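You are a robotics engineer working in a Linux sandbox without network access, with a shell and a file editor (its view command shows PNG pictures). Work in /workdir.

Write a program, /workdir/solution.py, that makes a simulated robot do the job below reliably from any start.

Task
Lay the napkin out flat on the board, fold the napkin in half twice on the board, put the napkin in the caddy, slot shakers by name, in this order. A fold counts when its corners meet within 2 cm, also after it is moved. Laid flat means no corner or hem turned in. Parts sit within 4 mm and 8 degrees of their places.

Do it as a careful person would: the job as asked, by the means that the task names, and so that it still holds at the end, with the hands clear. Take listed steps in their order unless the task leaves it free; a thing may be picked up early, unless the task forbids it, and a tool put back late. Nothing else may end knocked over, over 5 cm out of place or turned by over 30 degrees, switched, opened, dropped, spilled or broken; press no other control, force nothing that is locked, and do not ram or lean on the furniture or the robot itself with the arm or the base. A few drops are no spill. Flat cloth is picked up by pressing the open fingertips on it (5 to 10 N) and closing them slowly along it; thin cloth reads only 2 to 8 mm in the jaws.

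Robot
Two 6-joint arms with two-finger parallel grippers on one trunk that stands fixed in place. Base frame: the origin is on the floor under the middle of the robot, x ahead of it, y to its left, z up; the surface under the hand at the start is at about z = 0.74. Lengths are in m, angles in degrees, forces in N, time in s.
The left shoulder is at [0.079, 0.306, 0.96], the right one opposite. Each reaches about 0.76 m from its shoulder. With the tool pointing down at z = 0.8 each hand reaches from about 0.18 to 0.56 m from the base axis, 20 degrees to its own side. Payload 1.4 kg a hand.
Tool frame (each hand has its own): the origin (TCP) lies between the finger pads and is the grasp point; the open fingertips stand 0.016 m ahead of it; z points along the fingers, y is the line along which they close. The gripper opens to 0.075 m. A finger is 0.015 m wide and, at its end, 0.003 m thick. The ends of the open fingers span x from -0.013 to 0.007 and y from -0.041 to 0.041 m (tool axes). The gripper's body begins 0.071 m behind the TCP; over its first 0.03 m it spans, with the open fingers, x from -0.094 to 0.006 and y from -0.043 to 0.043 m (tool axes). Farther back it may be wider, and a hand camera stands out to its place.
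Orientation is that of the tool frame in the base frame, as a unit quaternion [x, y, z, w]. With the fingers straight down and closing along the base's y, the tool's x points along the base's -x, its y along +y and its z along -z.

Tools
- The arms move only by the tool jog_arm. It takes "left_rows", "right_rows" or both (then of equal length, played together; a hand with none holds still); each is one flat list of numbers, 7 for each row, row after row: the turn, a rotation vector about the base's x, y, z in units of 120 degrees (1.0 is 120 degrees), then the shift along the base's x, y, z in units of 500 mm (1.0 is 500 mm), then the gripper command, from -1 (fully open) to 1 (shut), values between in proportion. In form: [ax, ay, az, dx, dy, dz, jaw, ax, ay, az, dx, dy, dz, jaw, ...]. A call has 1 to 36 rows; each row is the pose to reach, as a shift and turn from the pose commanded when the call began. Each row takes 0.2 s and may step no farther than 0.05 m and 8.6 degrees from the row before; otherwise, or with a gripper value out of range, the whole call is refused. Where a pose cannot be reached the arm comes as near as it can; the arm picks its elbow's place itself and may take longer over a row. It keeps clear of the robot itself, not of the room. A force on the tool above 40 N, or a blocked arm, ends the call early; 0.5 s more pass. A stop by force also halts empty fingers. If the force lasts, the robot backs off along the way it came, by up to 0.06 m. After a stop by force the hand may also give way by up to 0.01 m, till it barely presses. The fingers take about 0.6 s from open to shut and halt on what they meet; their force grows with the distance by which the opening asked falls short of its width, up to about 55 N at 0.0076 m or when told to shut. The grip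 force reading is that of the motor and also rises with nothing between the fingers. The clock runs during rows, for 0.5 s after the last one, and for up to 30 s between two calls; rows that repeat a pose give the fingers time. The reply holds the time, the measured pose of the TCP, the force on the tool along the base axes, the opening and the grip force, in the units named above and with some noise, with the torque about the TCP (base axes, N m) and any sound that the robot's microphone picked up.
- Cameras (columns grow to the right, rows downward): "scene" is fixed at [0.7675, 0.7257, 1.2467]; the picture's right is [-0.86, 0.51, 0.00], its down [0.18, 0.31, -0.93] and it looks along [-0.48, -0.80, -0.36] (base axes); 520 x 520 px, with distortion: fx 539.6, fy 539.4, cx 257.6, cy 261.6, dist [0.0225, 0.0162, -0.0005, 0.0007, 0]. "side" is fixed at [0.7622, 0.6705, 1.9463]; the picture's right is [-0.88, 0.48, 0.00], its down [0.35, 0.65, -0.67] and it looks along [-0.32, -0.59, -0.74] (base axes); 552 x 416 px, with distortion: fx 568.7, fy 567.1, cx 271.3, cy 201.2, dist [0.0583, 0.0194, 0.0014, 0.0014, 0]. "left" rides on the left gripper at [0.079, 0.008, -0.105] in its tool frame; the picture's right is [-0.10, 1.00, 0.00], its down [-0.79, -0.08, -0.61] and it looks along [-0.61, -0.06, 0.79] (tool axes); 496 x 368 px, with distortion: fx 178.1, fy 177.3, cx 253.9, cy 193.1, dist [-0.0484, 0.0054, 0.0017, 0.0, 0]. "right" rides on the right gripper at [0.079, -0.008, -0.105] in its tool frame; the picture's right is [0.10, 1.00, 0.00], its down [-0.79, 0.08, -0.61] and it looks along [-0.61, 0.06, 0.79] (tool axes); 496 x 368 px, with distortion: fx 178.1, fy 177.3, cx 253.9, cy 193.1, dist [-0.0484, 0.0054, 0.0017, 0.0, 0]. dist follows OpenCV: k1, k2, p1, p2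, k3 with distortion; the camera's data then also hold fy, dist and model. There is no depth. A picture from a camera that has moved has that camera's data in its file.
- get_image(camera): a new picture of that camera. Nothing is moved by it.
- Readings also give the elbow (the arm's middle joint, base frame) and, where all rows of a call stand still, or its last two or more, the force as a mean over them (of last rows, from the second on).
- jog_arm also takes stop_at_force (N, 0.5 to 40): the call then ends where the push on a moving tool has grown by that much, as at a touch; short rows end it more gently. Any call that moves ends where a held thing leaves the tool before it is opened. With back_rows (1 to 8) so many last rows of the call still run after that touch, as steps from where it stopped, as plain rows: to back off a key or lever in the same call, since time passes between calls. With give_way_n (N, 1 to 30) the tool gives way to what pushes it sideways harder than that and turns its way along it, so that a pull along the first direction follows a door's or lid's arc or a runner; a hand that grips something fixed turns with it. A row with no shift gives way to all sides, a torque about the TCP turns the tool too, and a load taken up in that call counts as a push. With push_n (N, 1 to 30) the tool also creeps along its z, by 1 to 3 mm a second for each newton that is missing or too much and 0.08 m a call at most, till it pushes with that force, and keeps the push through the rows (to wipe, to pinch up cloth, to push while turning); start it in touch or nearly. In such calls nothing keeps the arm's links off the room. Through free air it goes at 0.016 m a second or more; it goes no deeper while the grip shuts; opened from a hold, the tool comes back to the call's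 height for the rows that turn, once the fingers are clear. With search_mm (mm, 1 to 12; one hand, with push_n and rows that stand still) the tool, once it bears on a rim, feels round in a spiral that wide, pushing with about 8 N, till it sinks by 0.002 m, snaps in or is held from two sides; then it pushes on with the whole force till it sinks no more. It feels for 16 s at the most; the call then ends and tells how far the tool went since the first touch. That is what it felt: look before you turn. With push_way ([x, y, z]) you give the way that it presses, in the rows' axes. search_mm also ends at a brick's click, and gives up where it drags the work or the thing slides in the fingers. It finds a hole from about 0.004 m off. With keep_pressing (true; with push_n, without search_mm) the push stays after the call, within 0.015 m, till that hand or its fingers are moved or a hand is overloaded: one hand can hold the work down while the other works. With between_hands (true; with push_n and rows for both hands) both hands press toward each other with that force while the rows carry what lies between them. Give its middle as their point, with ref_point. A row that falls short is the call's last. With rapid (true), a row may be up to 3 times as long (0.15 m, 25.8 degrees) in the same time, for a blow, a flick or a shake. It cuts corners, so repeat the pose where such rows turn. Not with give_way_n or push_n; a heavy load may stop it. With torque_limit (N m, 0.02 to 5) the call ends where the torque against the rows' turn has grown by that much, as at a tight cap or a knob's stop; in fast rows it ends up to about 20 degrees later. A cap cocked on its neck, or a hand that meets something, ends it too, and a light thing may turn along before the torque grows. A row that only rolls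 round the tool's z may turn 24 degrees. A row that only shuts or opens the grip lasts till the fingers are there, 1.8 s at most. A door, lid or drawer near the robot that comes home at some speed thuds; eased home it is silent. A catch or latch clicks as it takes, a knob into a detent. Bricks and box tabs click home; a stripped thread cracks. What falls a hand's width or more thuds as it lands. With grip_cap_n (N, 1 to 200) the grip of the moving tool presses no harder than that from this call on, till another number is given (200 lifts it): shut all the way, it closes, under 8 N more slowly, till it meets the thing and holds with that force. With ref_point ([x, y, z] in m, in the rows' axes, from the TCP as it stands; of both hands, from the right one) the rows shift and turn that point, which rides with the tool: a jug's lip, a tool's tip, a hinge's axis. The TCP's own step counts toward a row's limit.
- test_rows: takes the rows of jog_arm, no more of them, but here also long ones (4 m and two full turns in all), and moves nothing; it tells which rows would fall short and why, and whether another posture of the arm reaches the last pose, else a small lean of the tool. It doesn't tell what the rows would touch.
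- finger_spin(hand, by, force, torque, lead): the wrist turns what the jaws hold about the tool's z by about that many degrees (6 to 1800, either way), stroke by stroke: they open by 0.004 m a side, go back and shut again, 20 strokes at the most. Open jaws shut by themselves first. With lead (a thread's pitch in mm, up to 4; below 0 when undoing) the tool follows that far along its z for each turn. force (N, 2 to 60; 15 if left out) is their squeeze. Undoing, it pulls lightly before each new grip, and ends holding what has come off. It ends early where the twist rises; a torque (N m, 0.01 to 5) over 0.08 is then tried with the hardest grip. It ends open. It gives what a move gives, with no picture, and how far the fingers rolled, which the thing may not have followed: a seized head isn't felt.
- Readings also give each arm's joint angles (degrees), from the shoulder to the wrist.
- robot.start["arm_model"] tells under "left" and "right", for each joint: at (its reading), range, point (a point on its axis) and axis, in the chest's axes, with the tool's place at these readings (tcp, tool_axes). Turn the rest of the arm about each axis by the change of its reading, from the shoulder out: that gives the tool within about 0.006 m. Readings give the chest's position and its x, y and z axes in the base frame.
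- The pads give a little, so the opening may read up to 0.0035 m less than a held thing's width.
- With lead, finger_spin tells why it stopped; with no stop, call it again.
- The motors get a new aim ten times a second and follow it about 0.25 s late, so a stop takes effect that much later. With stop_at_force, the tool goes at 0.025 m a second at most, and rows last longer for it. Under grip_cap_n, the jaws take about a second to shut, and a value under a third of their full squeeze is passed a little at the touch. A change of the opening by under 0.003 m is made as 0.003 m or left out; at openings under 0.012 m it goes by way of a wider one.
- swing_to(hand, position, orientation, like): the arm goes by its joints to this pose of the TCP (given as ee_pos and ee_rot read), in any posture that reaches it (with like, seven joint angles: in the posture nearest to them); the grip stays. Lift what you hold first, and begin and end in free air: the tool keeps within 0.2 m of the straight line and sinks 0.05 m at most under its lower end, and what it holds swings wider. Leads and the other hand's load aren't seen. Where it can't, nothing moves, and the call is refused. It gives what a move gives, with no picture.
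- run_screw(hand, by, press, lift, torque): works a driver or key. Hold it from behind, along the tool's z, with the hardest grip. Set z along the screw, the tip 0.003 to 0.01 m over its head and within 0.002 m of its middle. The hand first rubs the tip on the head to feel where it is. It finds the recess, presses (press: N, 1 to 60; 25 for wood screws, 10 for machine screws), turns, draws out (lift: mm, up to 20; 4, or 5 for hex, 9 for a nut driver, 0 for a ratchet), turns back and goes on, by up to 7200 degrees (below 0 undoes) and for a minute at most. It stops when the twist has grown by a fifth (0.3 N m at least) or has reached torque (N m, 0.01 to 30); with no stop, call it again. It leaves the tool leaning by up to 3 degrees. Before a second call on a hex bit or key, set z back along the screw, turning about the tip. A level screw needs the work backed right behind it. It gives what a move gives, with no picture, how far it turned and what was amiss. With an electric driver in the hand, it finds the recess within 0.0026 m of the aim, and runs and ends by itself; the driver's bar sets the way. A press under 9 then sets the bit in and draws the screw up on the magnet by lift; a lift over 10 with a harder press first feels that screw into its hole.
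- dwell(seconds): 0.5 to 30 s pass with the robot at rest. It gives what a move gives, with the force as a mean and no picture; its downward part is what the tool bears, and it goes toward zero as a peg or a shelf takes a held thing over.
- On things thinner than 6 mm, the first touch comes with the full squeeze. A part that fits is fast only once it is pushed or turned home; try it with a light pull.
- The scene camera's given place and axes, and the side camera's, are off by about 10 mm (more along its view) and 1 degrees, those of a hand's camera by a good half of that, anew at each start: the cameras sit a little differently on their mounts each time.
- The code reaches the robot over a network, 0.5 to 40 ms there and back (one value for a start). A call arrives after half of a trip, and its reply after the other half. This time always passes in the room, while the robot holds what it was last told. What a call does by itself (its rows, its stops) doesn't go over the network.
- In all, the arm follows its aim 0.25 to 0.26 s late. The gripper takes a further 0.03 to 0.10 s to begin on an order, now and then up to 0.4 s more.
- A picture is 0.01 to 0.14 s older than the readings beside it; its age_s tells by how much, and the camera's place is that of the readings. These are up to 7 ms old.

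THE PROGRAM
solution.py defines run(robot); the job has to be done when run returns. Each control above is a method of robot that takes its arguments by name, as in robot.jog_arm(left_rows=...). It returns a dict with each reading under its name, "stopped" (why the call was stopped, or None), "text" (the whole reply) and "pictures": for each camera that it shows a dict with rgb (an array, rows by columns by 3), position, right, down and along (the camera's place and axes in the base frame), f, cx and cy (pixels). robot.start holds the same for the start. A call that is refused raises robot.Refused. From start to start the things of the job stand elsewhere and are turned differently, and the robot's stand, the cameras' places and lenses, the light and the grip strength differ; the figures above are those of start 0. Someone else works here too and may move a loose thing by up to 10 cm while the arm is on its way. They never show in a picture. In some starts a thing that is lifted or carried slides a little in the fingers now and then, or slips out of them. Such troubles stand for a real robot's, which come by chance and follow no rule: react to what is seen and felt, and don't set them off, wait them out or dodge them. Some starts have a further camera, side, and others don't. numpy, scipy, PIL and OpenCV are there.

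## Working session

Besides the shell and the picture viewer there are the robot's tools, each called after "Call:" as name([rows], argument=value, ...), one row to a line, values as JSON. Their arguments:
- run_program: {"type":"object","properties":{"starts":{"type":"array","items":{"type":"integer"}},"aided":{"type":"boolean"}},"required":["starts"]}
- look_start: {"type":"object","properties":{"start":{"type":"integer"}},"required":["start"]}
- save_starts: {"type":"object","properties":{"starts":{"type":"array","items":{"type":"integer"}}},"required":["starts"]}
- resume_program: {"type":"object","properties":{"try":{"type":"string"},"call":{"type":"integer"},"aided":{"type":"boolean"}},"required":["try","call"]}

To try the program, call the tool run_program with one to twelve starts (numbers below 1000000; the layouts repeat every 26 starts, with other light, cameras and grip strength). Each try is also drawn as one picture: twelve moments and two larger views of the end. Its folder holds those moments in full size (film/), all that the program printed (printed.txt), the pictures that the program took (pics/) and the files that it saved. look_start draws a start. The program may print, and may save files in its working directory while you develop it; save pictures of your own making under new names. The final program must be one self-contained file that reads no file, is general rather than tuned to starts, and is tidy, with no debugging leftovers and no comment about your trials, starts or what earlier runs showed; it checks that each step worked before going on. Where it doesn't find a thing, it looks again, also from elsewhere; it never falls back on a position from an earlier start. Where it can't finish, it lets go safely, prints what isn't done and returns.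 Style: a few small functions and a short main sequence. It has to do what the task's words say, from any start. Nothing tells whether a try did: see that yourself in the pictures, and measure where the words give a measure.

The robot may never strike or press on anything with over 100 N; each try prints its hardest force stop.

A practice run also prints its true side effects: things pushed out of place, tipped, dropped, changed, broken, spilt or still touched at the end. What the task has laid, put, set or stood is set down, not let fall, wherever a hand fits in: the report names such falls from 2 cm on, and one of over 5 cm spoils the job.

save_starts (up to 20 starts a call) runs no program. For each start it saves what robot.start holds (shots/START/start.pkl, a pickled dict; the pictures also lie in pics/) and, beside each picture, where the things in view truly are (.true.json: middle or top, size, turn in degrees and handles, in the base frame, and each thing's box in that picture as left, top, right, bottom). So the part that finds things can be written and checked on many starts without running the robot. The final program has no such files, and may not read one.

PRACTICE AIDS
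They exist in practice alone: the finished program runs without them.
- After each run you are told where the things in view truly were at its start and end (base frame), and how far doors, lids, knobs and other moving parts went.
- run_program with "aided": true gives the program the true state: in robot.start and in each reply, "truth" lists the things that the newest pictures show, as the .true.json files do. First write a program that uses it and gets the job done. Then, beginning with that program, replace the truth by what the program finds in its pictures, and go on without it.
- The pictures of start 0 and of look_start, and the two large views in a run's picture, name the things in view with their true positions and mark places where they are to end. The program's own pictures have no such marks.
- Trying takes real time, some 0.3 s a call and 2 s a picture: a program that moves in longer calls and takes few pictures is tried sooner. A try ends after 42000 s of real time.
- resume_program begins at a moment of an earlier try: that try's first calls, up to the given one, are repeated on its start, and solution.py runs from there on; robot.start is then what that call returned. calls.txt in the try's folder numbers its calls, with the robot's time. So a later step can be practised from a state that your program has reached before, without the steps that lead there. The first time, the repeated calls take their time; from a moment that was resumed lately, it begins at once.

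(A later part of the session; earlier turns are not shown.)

View /workdir/tmp/m.png

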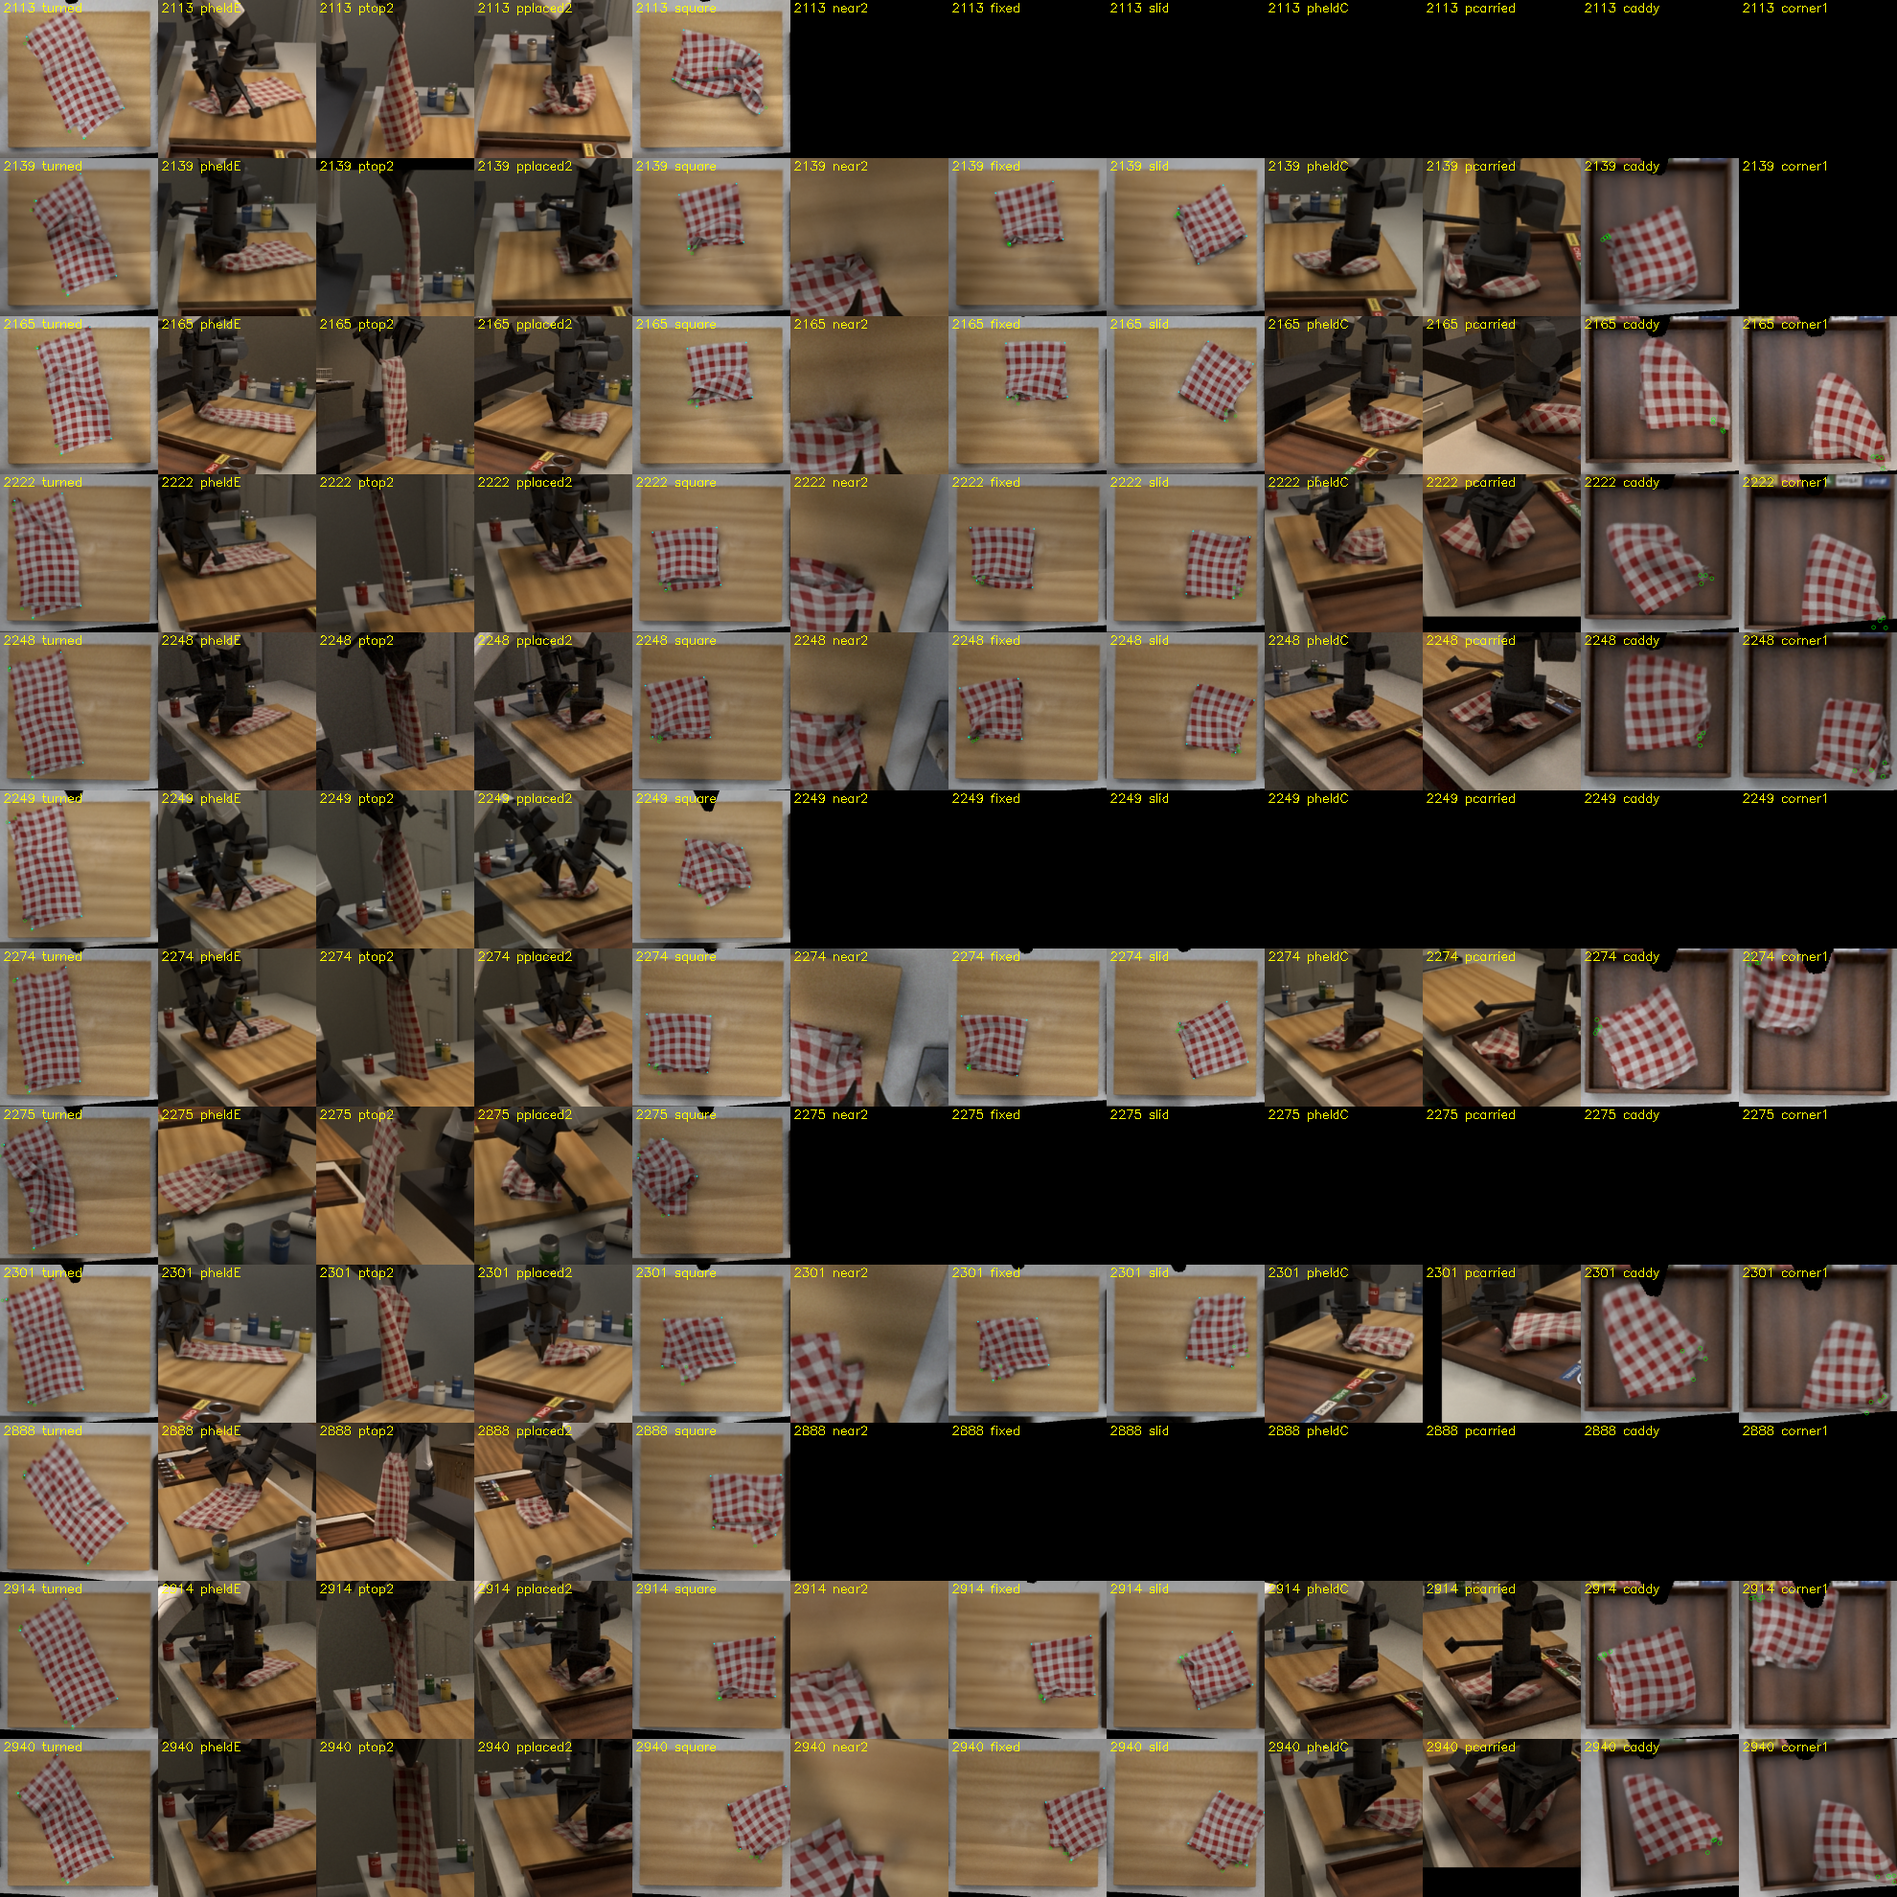

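```bash
cd /workdir; ls; wc -l parts/*.py exp/base.py exp/wrap.py exp/p18.py dev/debug.py; cat build.sh
```

```text
__pycache__
build.sh
dev
exp
last.sh
parts
pics
runs
shots
show.py
solution.py
start0
tmp
  139 parts/10_geometry.py
  213 parts/20_view.py
   96 parts/30_world.py
  236 parts/40_rig.py
  103 parts/50_napkin_sight.py
  265 parts/60_cloth.py
  123 parts/70_shaker_sight.py
  176 parts/80_shakers.py
   26 exp/base.py
   91 exp/wrap.py
  164 exp/p18.py
   59 dev/debug.py
 1691 total
#!/bin/bash
# usage: build.sh [experiment file]; without one, builds the plain program
cd /workdir
if [ -n "$1" ]; then cat parts/*.py dev/debug.py "$@" > solution.py; else cat parts/*.py > solution.py; fi
python3 -m py_compile solution.py && wc -l solution.py
```

```bash
cd /workdir; cat parts/00*.py parts/10_geometry.py parts/20_view.py 2>/dev/null
```

```text
"""Lay a napkin flat, fold it twice, put it in the caddy and slot the shakers by name."""
import cv2
import numpy as np
from scipy import ndimage
from scipy.optimize import linear_sum_assignment
from scipy.spatial.transform import Rotation

HANDS = ("left", "right")
AHEAD, LEFT, UP = np.eye(3)
TABLE_Z = 0.74
BOARD_SIZE = np.array([0.38, 0.40, 0.022])
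CADDY_SIZE = np.array([0.33, 0.26, 0.03])
COMPARTMENT_MIDDLE = np.array([-0.036, 0.0, 0.006])
NAPKIN_SIDE = 0.318
CORNER_SIGNS = np.array([[1, 1, 0], [-1, 1, 0], [-1, -1, 0], [1, -1, 0]])      # anticlockwise from the far left
BOARD_Z = TABLE_Z + BOARD_SIZE[2]
CLEAR_Z = 0.88                                     # fingertips at this height pass over everything
PLATFORM_EDGE = np.array([0.165, 0.0, 0.875])      # the upper front edge of the robot's own platform
FULL_OPENING = 0.075
TIP = np.array([0.0, 0.0, 0.016])                  # between the fingertips, in tool axes
FINGER_POINT = np.array([0.004, 0.039, 0.016])     # the point of an open finger that its camera sees
CAMERA_PLACE = np.array([0.079, 0.0, -0.105])


class Unfinished(Exception):
    """A step could not be done."""


# ---------------------------------------------------------------- geometry

def unit(v):
    v = np.asarray(v, float)
    return v / (np.linalg.norm(v, axis=-1, keepdims=True) + 1e-12)


def at_height(xy, z):
    return np.array([xy[0], xy[1], z])


def turn(rotvec):
    return cv2.Rodrigues(np.asarray(rotvec, float))[0]


def rotvec_of(R):
    return Rotation.from_matrix(R).as_rotvec()


def direction(degrees):
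    return np.array([np.cos(np.radians(degrees)), np.sin(np.radians(degrees)), 0.0])


def heading_of(v):
    return np.degrees(np.arctan2(v[1], v[0]))


def wrap(degrees, period=360):
    return (degrees + period / 2) % period - period / 2


def pose(position, R=None):
    T = np.eye(4)
    T[:3, 3] = position
    if R is not None:
        T[:3, :3] = R
    return T


def apply(T, points):
    return np.asarray(points, float) @ T[:3, :3].T + T[:3, 3]


def shifted(T, step):
    return pose(T[:3, 3] + step, T[:3, :3])


def nudged(T, twist):
    return pose(T[:3, 3] + twist[:3], turn(twist[3:]) @ T[:3, :3])


def leaned(T, rotvec):
    """The tool turned about its fingertips."""
    R = turn(rotvec) @ T[:3, :3]
    return pose(apply(T, TIP) - R @ TIP, R)


def tool_pose(point, heading, tilt=0.0, held=TIP):
    """The tool with its point `held` at `point`, its fingers leaning by `tilt` toward `heading`."""
    R = turn(np.radians(heading) * UP) @ turn([0, -np.radians(tilt), 0]) @ np.diag([-1.0, 1.0, -1.0])
    return pose(point - R @ held, R)


class Arm:
    """The kinematics of one arm, with the errors by which it differs from its readings."""

    JOINTS = [0, 1, 3, 4, 5, 6]
    # Spread of: joint offsets, sag of three joints, shift and lean of the base, shift and turn of the camera.
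    ERROR_SPREAD = np.r_[np.radians([1, 1, 1, 2, 2, 2.5]), [0.02, 0.02, 0.05], [0.006] * 3, [0.008, 0.015],
                         [0.006, 0.006, 0.015], [0.012] * 3]

    def __init__(self, model, chest):
        self.home = np.radians(model["at"])[self.JOINTS]
        self.limits = np.radians(model["range"])[self.JOINTS]
        self.limits[2, 0] = np.radians(33)          # a straighter elbow makes the arm unsteady
        self.points = np.array(model["point"])[self.JOINTS] + chest
        self.axes = unit(np.array(model["axis"])[self.JOINTS])
        self.tool = pose(np.add(model["tcp"], chest), Rotation.from_matrix(np.transpose(model["tool_axes"])).as_matrix())
        self.base = self.points[0]

    def chain(self, q):
        T, points, axes = np.eye(4), [], []
        for point, axis, angle in zip(self.points, self.axes, q - self.home):
            points.append(apply(T, point))
            axes.append(T[:3, :3] @ axis)
            R = turn(axis * angle)
            T = T @ pose(point - R @ point, R)
        return T @ self.tool, np.array(points), np.array(axes)

    def correction(self, q, errors):
        """The transform from the tool's pose as read to its true pose."""
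        read, points, axes = self.chain(q)
        lever = ((points[5] + 0.05 * read[:3, 2] - points[1:4]) * np.cross(axes[1:4], UP)).sum(1)
        true = self.chain(q + errors[:6] + np.r_[0, errors[6:9] * lever, 0, 0])[0]
        R = turn([errors[12], errors[13], 0])
        return pose(self.base - R @ self.base + errors[9:12], R) @ true @ np.linalg.inv(read)

    def solve(self, target, margin=0.03):
        """Joint angles for a pose, and by how far (m) they miss it."""
        offset = target[:3, 3] - self.base
        q = np.array([np.arctan2(offset[1], offset[0]) * self.axes[0, 2], 0.4, 1.4, 1.0, 1.57, 0.0])
        for _ in range(30):
            T, points, axes = self.chain(q)
            error = np.r_[target[:3, 3] - T[:3, 3], 0.2 * rotvec_of(target[:3, :3] @ T[:3, :3].T)]
            jacobian = np.vstack([np.cross(axes, T[:3, 3] - points).T, 0.2 * axes.T])
            step = np.linalg.solve(jacobian.T @ jacobian + 2e-4 * np.eye(6), jacobian.T @ error)
            moved = np.clip(q + step * min(1, 0.6 / (np.abs(step).max() + 1e-9)), *(self.limits + [margin, -margin]).T)
            if np.abs(moved - q).max() < 1e-3:
                break
            q = moved
        return q, np.linalg.norm(error)


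# ---------------------------------------------------------------- pictures

def sample(image, uv):
    uv = np.asarray(uv, np.float32)
    flat = uv if uv.ndim == 3 else uv.reshape(-1, 1, 2)
    values = cv2.remap(image, flat, None, cv2.INTER_LINEAR, borderMode=cv2.BORDER_CONSTANT)
    return values.reshape(uv.shape[:-1] + image.shape[2:])


def tones(rgb):
    """Brightness, and the logs of red over green and of green over blue."""
    logs = np.log(np.maximum(rgb, 0) + 4)
    return rgb.max(-1), logs[..., 0] - logs[..., 1], logs[..., 1] - logs[..., 2]


def is_board(rgb):
    value, red, yellow = tones(rgb)
    return (value > 45) & (yellow > 0.14) & (red > 0.06) & (red < 0.08 + 0.75 * yellow)


def is_caddy(rgb):
    value, red, yellow = tones(rgb)
    return (value > 15) & (red > 0.15) & (yellow > 0.04) & (red > 0.08 + 0.75 * yellow)


def is_check(rgb):
    """The red and pink squares of the napkin."""
    value, red, yellow = tones(rgb)
    return (value > 30) & (red > 0.22) & (yellow < 0.04 + 0.1 * red)


def is_table(rgb):
    value, red, yellow = tones(rgb)
    return (value > 55) & (np.abs(red) < 0.11) & (np.abs(yellow) < 0.14)


class View:
    """A picture and the pose of the camera that took it."""

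    def __init__(self, picture):
        self.rgb = picture["rgb"].astype(np.float32)
        self.focal = np.array([picture["f"], picture.get("fy", picture["f"])])
        self.centre = np.array([picture["cx"], picture["cy"]])
        self.dist = np.array(picture.get("dist", np.zeros(5)), float)
        axes = np.transpose([picture["right"], picture["down"], picture["along"]])
        self.pose = pose(picture["position"], Rotation.from_matrix(axes).as_matrix())
        self.free = np.ones(self.rgb.shape[:2], np.float32)

    @property
    def place(self):
        return self.pose[:3, 3]

    def project(self, points, T=None):
        T = self.pose if T is None else T
        local = (np.asarray(points) - T[:3, 3]) @ T[:3, :3]
        x, y = np.moveaxis(local[..., :2] / np.maximum(local[..., 2:], 1e-3), -1, 0)
        k1, k2, p1, p2, k3 = self.dist
        r = np.minimum(x * x + y * y, 5)
        scale = 1 + r * (k1 + r * (k2 + r * k3))
        bent = [x * scale + 2 * p1 * x * y + p2 * (r + 2 * x * x), y * scale + p1 * (r + 2 * y * y) + 2 * p2 * x * y]
        return np.stack(bent, -1) * self.focal + self.centre

    def rays(self, uv):
        flat = ((np.asarray(uv, float) - self.centre) / self.focal).reshape(-1, 1, 2)
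        flat = cv2.undistortPointsIter(flat, np.eye(3), self.dist, None, None, (3, 30, 1e-9)).reshape(-1, 2)
        return np.c_[flat, np.ones(len(flat))] @ self.pose[:3, :3].T

    def on_plane(self, uv, z):
        rays = self.rays(uv)
        return self.place + rays * ((z - self.place[2]) / rays[:, 2:])

    def colours(self, points):
        """The colour at each point, and whether the point is in free view."""
        uv = self.project(points)
        return sample(self.rgb, uv), (sample(self.free, uv) > 0.99) & self.faces(points)

    def faces(self, points):
        """Whether the points lie in front of the camera and clear of the robot's platform."""
        rays = np.asarray(points) - self.place
        passing = self.place[0] + rays[..., 0] * np.clip((PLATFORM_EDGE[2] - self.place[2]) / rays[..., 2], 0, 1)
        return (rays @ self.pose[:3, 2] > 0.03) & (passing > PLATFORM_EDGE[0])

    def hide(self, points, margin=3):
        """Marks the hull of these points as covered."""
        hull = cv2.convexHull(np.clip(self.project(points), -2000, 2000).astype(np.int32))
        cv2.fillConvexPoly(self.free, hull, 0)
        cv2.polylines(self.free, [hull], True, 0, 2 * margin)

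    def hide_gripper(self, tool, opening, margin=3):
        for side in (-1, 1):
            inner = opening / 2
            tip = [[x, side * (inner + y), 0.016] for x in (-0.013, 0.006) for y in (0, 0.003)]
            root = [[x, side * (inner + y), -0.071] for x in (-0.094, 0.006) for y in (0, 0.024)]
            self.hide(apply(tool, tip + root), margin)
        body = [[x, y, z] for x in (-0.094, 0.006) for y in (-0.05, 0.05) for z in (-0.066, -0.13)]
        self.hide(apply(tool, body), margin)


class Grid:
    """A level raster on which pictures are laid out as seen from above; rows run along x, columns along y."""

    def __init__(self, middle, size, step):
        self.step = step
        self.origin = np.asarray(middle[:2]) - np.asarray(size[:2]) / 2
        self.shape = tuple(np.round(np.asarray(size[:2]) / step).astype(int) + 1)
        self.xy = self.place(np.stack(np.indices(self.shape), -1))

    def place(self, cell):
        return self.origin + np.asarray(cell) * self.step

    def cell(self, xy):
        return (np.asarray(xy)[..., :2] - self.origin) / self.step

    def picture(self, view, z):
        return view.colours(np.dstack([self.xy, np.full(self.shape, z)]))

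    def peak(self, score):
        return self.place(np.unravel_index(np.argmax(score), self.shape))


def white_of(view):
    """The colour cast of a camera, taken from the pale table top."""
    rgb, seen = Grid((0.5, 0), (0.5, 1.6), 0.01).picture(view, TABLE_Z)
    value, red, yellow = tones(rgb)
    rgb = rgb[seen & (value < 250) & (np.abs(red - 0.05) < 0.2) & (np.abs(yellow - 0.08) < 0.25)]
    if len(rgb) < 20:
        return np.ones(3, np.float32)
    rgb = rgb[rgb[:, 1] >= np.percentile(rgb[:, 1], 60)]
    return np.median(rgb / rgb[:, 1:2], axis=0).astype(np.float32)


def find_checks(views):
    """The rough middle of the napkin: the place where red and white squares lie thickest together."""
    grid, score = Grid((0.45, 0), (0.8, 1.6), 0.004), 0
    for view in views:
        rgb, seen = grid.picture(view, BOARD_Z + 0.01)
        red, white = (ndimage.uniform_filter(1.0 * (seen & test(rgb)), 8) for test in (is_check, is_table))
        score = score + ndimage.gaussian_filter(red * white, 14)
    return grid.peak(score) if score.max() > 0.02 else None


def find_rectangle(views, belongs, size, near, within):
    """The rough middle of a rectangle of this size and colour that has other colours around it."""
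    grid = Grid(near, size[:2] + 2 * within + 0.06, 0.005)
    evidence = np.zeros(grid.shape)
    for view in views:
        rgb, seen = grid.picture(view, BOARD_Z)
        cloth = ndimage.uniform_filter(1.0 * is_check(rgb), 9) * (belongs is is_board) > 0.1
        known = is_table(rgb) | is_board(rgb) | is_caddy(rgb)
        steepness = unit(view.place - at_height(near, BOARD_Z))[2]
        evidence += seen * steepness ** 2 * np.where(belongs(rgb) | cloth, 1.0, -1.0 * known)

    def total(extra):
        window = np.round((size[:2] + extra) / grid.step).astype(int)
        return ndimage.uniform_filter(evidence, window, mode="constant") * window.prod()

    score = total(0) - 2 * (total(0.06) - total(0))
    score[np.linalg.norm(grid.xy - near, axis=-1) > within] = 0
    return grid.peak(score) if score.max() > 0.1 * size[:2].prod() / grid.step ** 2 else None


def box_outline(size, eye, count=36):
    """Points on the outline of a box as seen from `eye`, with their outward and lengthwise directions."""
    rows = []
    for axis, sign in ((0, 1), (0, -1), (1, 1), (1, -1)):
        out, along = sign * np.eye(3)[axis], np.eye(3)[1 - axis]
        middle = out * size[axis] / 2
        middle = middle + UP * (0 if (eye - middle) @ out > 0 else size[2])
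        rows += [(middle + s * size[1 - axis] * along, out, along) for s in np.linspace(-0.47, 0.47, count)]
    return np.moveaxis(np.array(rows), 1, 0)


def find_edges(view, points, outward, along, belongs, reach):
    """Seeks the step from a thing's colour to the table's across each outline point."""
    uv = view.project(points)
    tangent = unit(view.project(points + 1e-3 * along) - uv)
    normal = tangent[:, ::-1] * [-1, 1]
    normal *= np.sign(((view.project(points + 1e-3 * outward) - uv) * normal).sum(1))[:, None]
    steps = np.arange(-reach - 4, reach + 4.1, 0.5)
    line = uv[:, None] + steps[:, None] * normal[:, None]
    rgb = sum(sample(view.rgb, line + k * tangent[:, None]) for k in (-1.5, 0, 1.5)) / 3
    free = sample(view.free, line) > 0.99
    signal = rgb @ ([1, 1, -2] if belongs is is_board else [0, -1, 0])
    drop = -ndimage.gaussian_filter1d(signal, 1.8, axis=1, order=1)
    fits = np.roll(belongs(rgb) & free, 5, 1) & np.roll(is_table(rgb) & free, -5, 1)
    fits &= (drop > 1.5) & (drop >= np.roll(drop, 1, 1)) & (drop >= np.roll(drop, -1, 1))
    fits[:, :8] = fits[:, -8:] = False
    found = fits.any(1) & view.faces(points + 0.005 * outward)
    best = np.where(fits, drop, 0).argmax(1)[found]
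    before, peak, after = (drop[found, best + k] for k in (-1, 0, 1))
    offset = steps[best] + 0.25 * (before - after) / (before - 2 * peak + after - 1e-9)
    return found, uv[found] + offset[:, None] * normal[found], normal[found]


def find_fingertip(brightness, near):
    """The point of the dark finger that stands near this pixel."""
    left, top = np.round(near).astype(int) - [30, 28]
    patch = cv2.GaussianBlur(brightness, (0, 0), 0.6)[top:top + 70, left:left + 60]
    patch = cv2.resize(patch, None, fx=4, fy=4, interpolation=cv2.INTER_CUBIC)
    dark, behind = np.percentile(patch, 4), np.median(patch[:110])
    for _ in range(2):
        labels, count = ndimage.label(patch < (dark + behind) / 2)
        feet = np.bincount(labels[-1], minlength=count + 1)[1:]
        if not feet.any():
            return None
        rows, columns = np.nonzero(labels == 1 + feet.argmax())
        row, column = rows.min(), columns[rows < rows.min() + 8].mean()
        if row < 16 or not 12 < column < 228:
            return None
        behind = np.median(patch[row - 14:row - 8, int(column) - 12:int(column) + 12])
    return np.array([left + column / 4 - 0.375, top + row / 4 - 0.5]) if behind > dark + 40 else None
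```

```bash
cd /workdir; cat parts/40_rig.py
```

```text
# ---------------------------------------------------------------- moving and looking

def between(A, B, share):
    step = rotvec_of(B[:3, :3] @ A[:3, :3].T)
    return nudged(A, share * np.r_[B[:3, 3] - A[:3, 3], step])


def other(hand):
    return HANDS[hand == "left"]


def side_of(hand):
    return 1 if hand == "left" else -1


class Rig:
    """The robot, commanded and read in true poses."""

    def __init__(self, robot):
        self.robot, self.reading = robot, robot.start
        self.world = World(robot.start)
        self.openings = {hand: robot.start[hand + "_finger_gap"] for hand in HANDS}
        self.loads = {}                             # points round what a hand holds, in its tool axes
        self.busy = set()                           # hands that hold cloth
        self.whites = {name: white_of(View(picture)) for name, picture in robot.start["pictures"].items()}

    def joints(self, hand):
        return np.radians(self.reading[hand + "_joint angles"])[Arm.JOINTS]

    def read_pose(self, hand):
        return pose(self.reading[hand + "_ee_pos"], Rotation.from_quat(self.reading[hand + "_ee_rot"]).as_matrix())

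    def tool(self, hand):
        return self.world.correction(hand, self.joints(hand)) @ self.read_pose(hand)

    def tip(self, hand):
        return apply(self.tool(hand), TIP)

    def gap(self, hand):
        return self.reading[hand + "_finger_gap"]

    def bearing(self, hand, point):
        return heading_of(np.subtract(point[:2], self.world.arms[hand].base[:2]))

    def distance(self, hand, point):
        return np.linalg.norm(np.subtract(point[:2], self.world.arms[hand].base[:2]))

    def as_read(self, hand, target):
        """The reading that belongs to a true pose."""
        return np.linalg.inv(self.world.correction(hand, self.world.arms[hand].solve(target)[0])) @ target

    def reaches(self, hand, target):
        return self.world.arms[hand].solve(self.as_read(hand, target), 0.06)[1] < 0.001

    def eased(self, hand, target):
        """The pose, leaned about the fingertips by as little as brings it within reach and clear of the arm's base."""
        tip = apply(target, TIP)
        outward = direction(self.bearing(hand, tip))
        axis, crowding = np.cross(outward, UP), min((0.21 - self.distance(hand, tip)) / 0.05, 1)
        if crowding > 0 and tip[2] < 0.92:
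            return leaned(target, -axis * max(np.radians(24) * crowding + np.arcsin(target[:3, 2] @ outward), 0))
        poses = (leaned(target, axis * lean) for lean in np.radians(np.arange(0, 85, 3)))
        return next((T for T in poses if self.reaches(hand, T)), target)

    def allows(self, hand, target):
        """Whether the hand can take this pose without leaning."""
        return self.reaches(hand, target) and np.allclose(self.eased(hand, target), target)

    def jog(self, steps, **options):
        """Plays rows of (shift and turn, opening) for each hand; returns why they ended early, if they did."""
        rows = {}
        for hand, hand_steps in steps.items():
            rows[hand + "_rows"] = [float(value) for twist, opening in hand_steps for value in
                                    (*np.degrees(twist[3:]) / 120, *twist[:3] / 0.5, 1 - 2 * min(opening / FULL_OPENING, 1))]
            self.openings[hand] = hand_steps[-1][1]
        self.reading = self.robot.jog_arm(**rows, **options)
        return self.reading["stopped"]

    def go(self, paths, speed=0.2, **options):
        """Moves the hands together through their poses; returns why the move was stopped, if it was."""
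        paths = {hand: [self.read_pose(hand)] + [self.as_read(hand, self.eased(hand, T))
                                                 for T in np.reshape(path, (-1, 4, 4))] for hand, path in paths.items()}
        poses = {hand: [] for hand in paths}
        for k in range(1, len(next(iter(paths.values())))):
            legs = {hand: path[k - 1:k + 1] for hand, path in paths.items()}
            count = max(max(np.linalg.norm((B - A)[:3, 3]) / (0.2 * speed),
                            np.linalg.norm(rotvec_of(B[:3, :3] @ A[:3, :3].T)) / 0.135) for A, B in legs.values())
            for hand, (A, B) in legs.items():
                poses[hand] += [between(A, B, share) for share in np.linspace(0, 1, int(count) + 2)[1:]]
        origins = {hand: path[0] for hand, path in paths.items()}
        while next(iter(poses.values())):
            steps = {}
            for hand, A in origins.items():
                part, poses[hand] = poses[hand][:36], poses[hand][36:]
                steps[hand] = [(np.r_[(T - A)[:3, 3], rotvec_of(T[:3, :3] @ A[:3, :3].T)], self.openings[hand])
                               for T in part]
                origins[hand] = part[-1]
            if self.jog(steps, **options):
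                return self.reading["stopped"]
            if "out of reach" in self.reading["text"] and any(
                    np.linalg.norm((self.read_pose(hand) - T)[:3, 3]) > 0.02 for hand, T in origins.items()):
                return "out of reach"
        return None

    def have_room(self, targets):
        """Whether the arms, from where they are, get to these poses without meeting the robot or each other."""
        rows = {}
        for hand, T in targets.items():
            A, B = self.read_pose(hand), self.as_read(hand, T)
            rows[hand + "_rows"] = [*np.degrees(rotvec_of(B[:3, :3] @ A[:3, :3].T)) / 120, *(B - A)[:3, 3] / 0.5, 0.0]
        return "would meet" not in self.robot.test_rows(**rows)["text"]

    def settle(self, targets, tolerance=0.0015, tries=3):
        """Takes out what the joints' friction leaves of a move."""
        for _ in range(tries):
            off = {hand: T for hand, T in targets.items() if np.linalg.norm((self.tool(hand) - T)[:3, 3]) > tolerance}
            if not off or self.go(off):
                break

    def grip(self, openings, rows=1, wait=0, **options):
        """Changes the openings evenly over so many rows, with the hands at rest."""
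        steps = {hand: [(np.zeros(6), value) for value in
                        np.r_[[self.openings[hand]] * wait, np.linspace(self.openings[hand], opening, rows + 1)[1:]]]
                 for hand, opening in openings.items()}
        return self.jog(steps, **options)

    def rise(self, hands, height, speed=0.15):
        """Lifts the fingertips of these hands straight up to this height."""
        low = {hand: height - self.tip(hand)[2] for hand in hands if self.tip(hand)[2] < height - 0.005}
        return low and self.go({hand: shifted(self.tool(hand), step * UP) for hand, step in low.items()}, speed)

    def rest_pose(self, hand):
        heading = 45 * side_of(hand)
        return tool_pose(at_height(self.world.arms[hand].base + 0.3 * direction(heading), 0.97), heading)

    def travel(self, targets, height=CLEAR_Z):
        """Takes hands to their poses above all that stands on the table; a free hand without one makes way."""
        hands, paths = [hand for hand in HANDS if hand not in self.busy], {}
        self.rise(hands, height)
        for hand in hands:
            T = targets.get(hand, self.rest_pose(hand))
            above = self.eased(hand, shifted(T, max(height - apply(T, TIP)[2], 0) * UP))
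            paths[hand] = [self.halfway(hand, above), above, T]
        return self.go(paths)

    def halfway(self, hand, target):
        """The pose halfway to the target, with the wrist turned the way that its joints allow."""
        arm = self.world.arms[hand]
        R = arm.chain((self.joints(hand) + arm.solve(target)[0]) / 2)[0][:3, :3]
        return pose((self.tip(hand) + apply(target, TIP)) / 2 - R @ TIP, R)

    def nearer(self, point):
        return min(HANDS, key=lambda hand: self.distance(hand, point))

    def view_of(self, name, picture):
        view = View(picture)
        view.rgb /= self.whites[name]
        return view

    def picture(self, hand, margin):
        """A picture from a hand's camera, posed as far as the arm's errors are known."""
        view = self.view_of(hand, self.robot.get_image(camera=hand)["pictures"][hand])
        view.given_pose, view.tool_in_camera = view.pose, np.linalg.inv(view.pose) @ self.read_pose(hand)
        view.pose = view.pose @ self.world.mount(hand)
        view.hide_gripper(self.read_pose(hand), self.gap(hand), margin)
        if hand in self.loads:
            view.hide(apply(self.read_pose(hand), self.loads[hand]), 8)
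        view.pose = self.world.correction(hand, self.joints(hand)) @ view.pose
        return view

    def look(self, hand, rough=False):
        """A picture from a hand's camera, with its true pose."""
        view = self.picture(hand, 10 if rough else 3)
        view.edge_counts = self.world.register(hand, view, self.joints(hand), rough)
        view.tool = view.pose @ np.linalg.inv(self.world.mount(hand)) @ view.tool_in_camera
        return view

    def viewing_pose(self, hand, point, height, heading):
        """A pose from which the hand's camera sees the point well clear of the fingers."""
        for tilt in range(0, 50, 5):
            for z in (height, height - 0.03):
                T = tool_pose(at_height(point, z), heading, tilt, held=np.zeros(3))
                ray, camera = T[:3, :3] @ unit([-0.25, 0, 0.97]), apply(T, CAMERA_PLACE)
                T = shifted(T, point - camera - ray * (point[2] - camera[2]) / ray[2])
                T = shifted(T, max(PLATFORM_EDGE[0] + 0.02 - apply(T, CAMERA_PLACE)[0], 0) * AHEAD)
                if self.reaches(hand, T):
                    return T
        return T

    def look_at(self, hand, point, height, heading, rough=False):
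        self.travel({hand: self.viewing_pose(hand, point, height, heading)})
        return self.look(hand, rough)


def board_top(rig):
    return shifted(rig.world.frame("board"), BOARD_SIZE[2] * UP)


def compartment(rig):
    return rig.world.frame("caddy") @ pose(COMPARTMENT_MIDDLE)


def place_roughly(rig, views):
    """Finds the board under the napkin and the caddy beside it; returns whether both were found."""
    napkin = find_checks(views)
    board = None if napkin is None else find_rectangle(views, is_board, BOARD_SIZE, napkin, 0.15)
    caddy = None if board is None else find_rectangle(views, is_caddy, CADDY_SIZE, board, 0.55)
    if caddy is not None:
        rig.world.reset("board", board)
        rig.world.reset("caddy", caddy)
    return caddy is not None


def survey(rig):
    """Finds board and caddy, and calibrates both arms on them."""
    views = [rig.view_of(name, picture) for name, picture in rig.robot.start["pictures"].items()]
    for aim in ((0.42, 0.2), (0.42, -0.2), (0.42, 0.45), (0.42, -0.5), None):
        if place_roughly(rig, views):
            break
        if aim is None:
            raise Unfinished("board and caddy are not to be seen")
        hand = rig.nearer(aim)
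        rig.travel({hand: rig.viewing_pose(hand, at_height(aim, BOARD_Z), 1.0, 0)})
        views.append(rig.picture(hand, 10))
    first = rig.nearer(board_top(rig)[:3, 3])
    for hand in (first, other(first)):
        middle = board_top(rig)[:3, 3]
        bearing = rig.bearing(hand, middle)
        rig.travel({hand: rig.viewing_pose(hand, middle, 1.0, 0.7 * bearing)})
        if hand == first:
            place_roughly(rig, [rig.picture(hand, 10)] + views[:1])
        seen = [rig.look(hand, rough=True), rig.look_at(hand, middle, 0.93, bearing / 2 - 35, rough=True)]
        rig.world.register_fingers(hand, seen[0], np.max([view.rgb.max(2) for view in seen], axis=0))
        rig.look_at(hand, middle, 0.95, bearing / 2 + 35)
```

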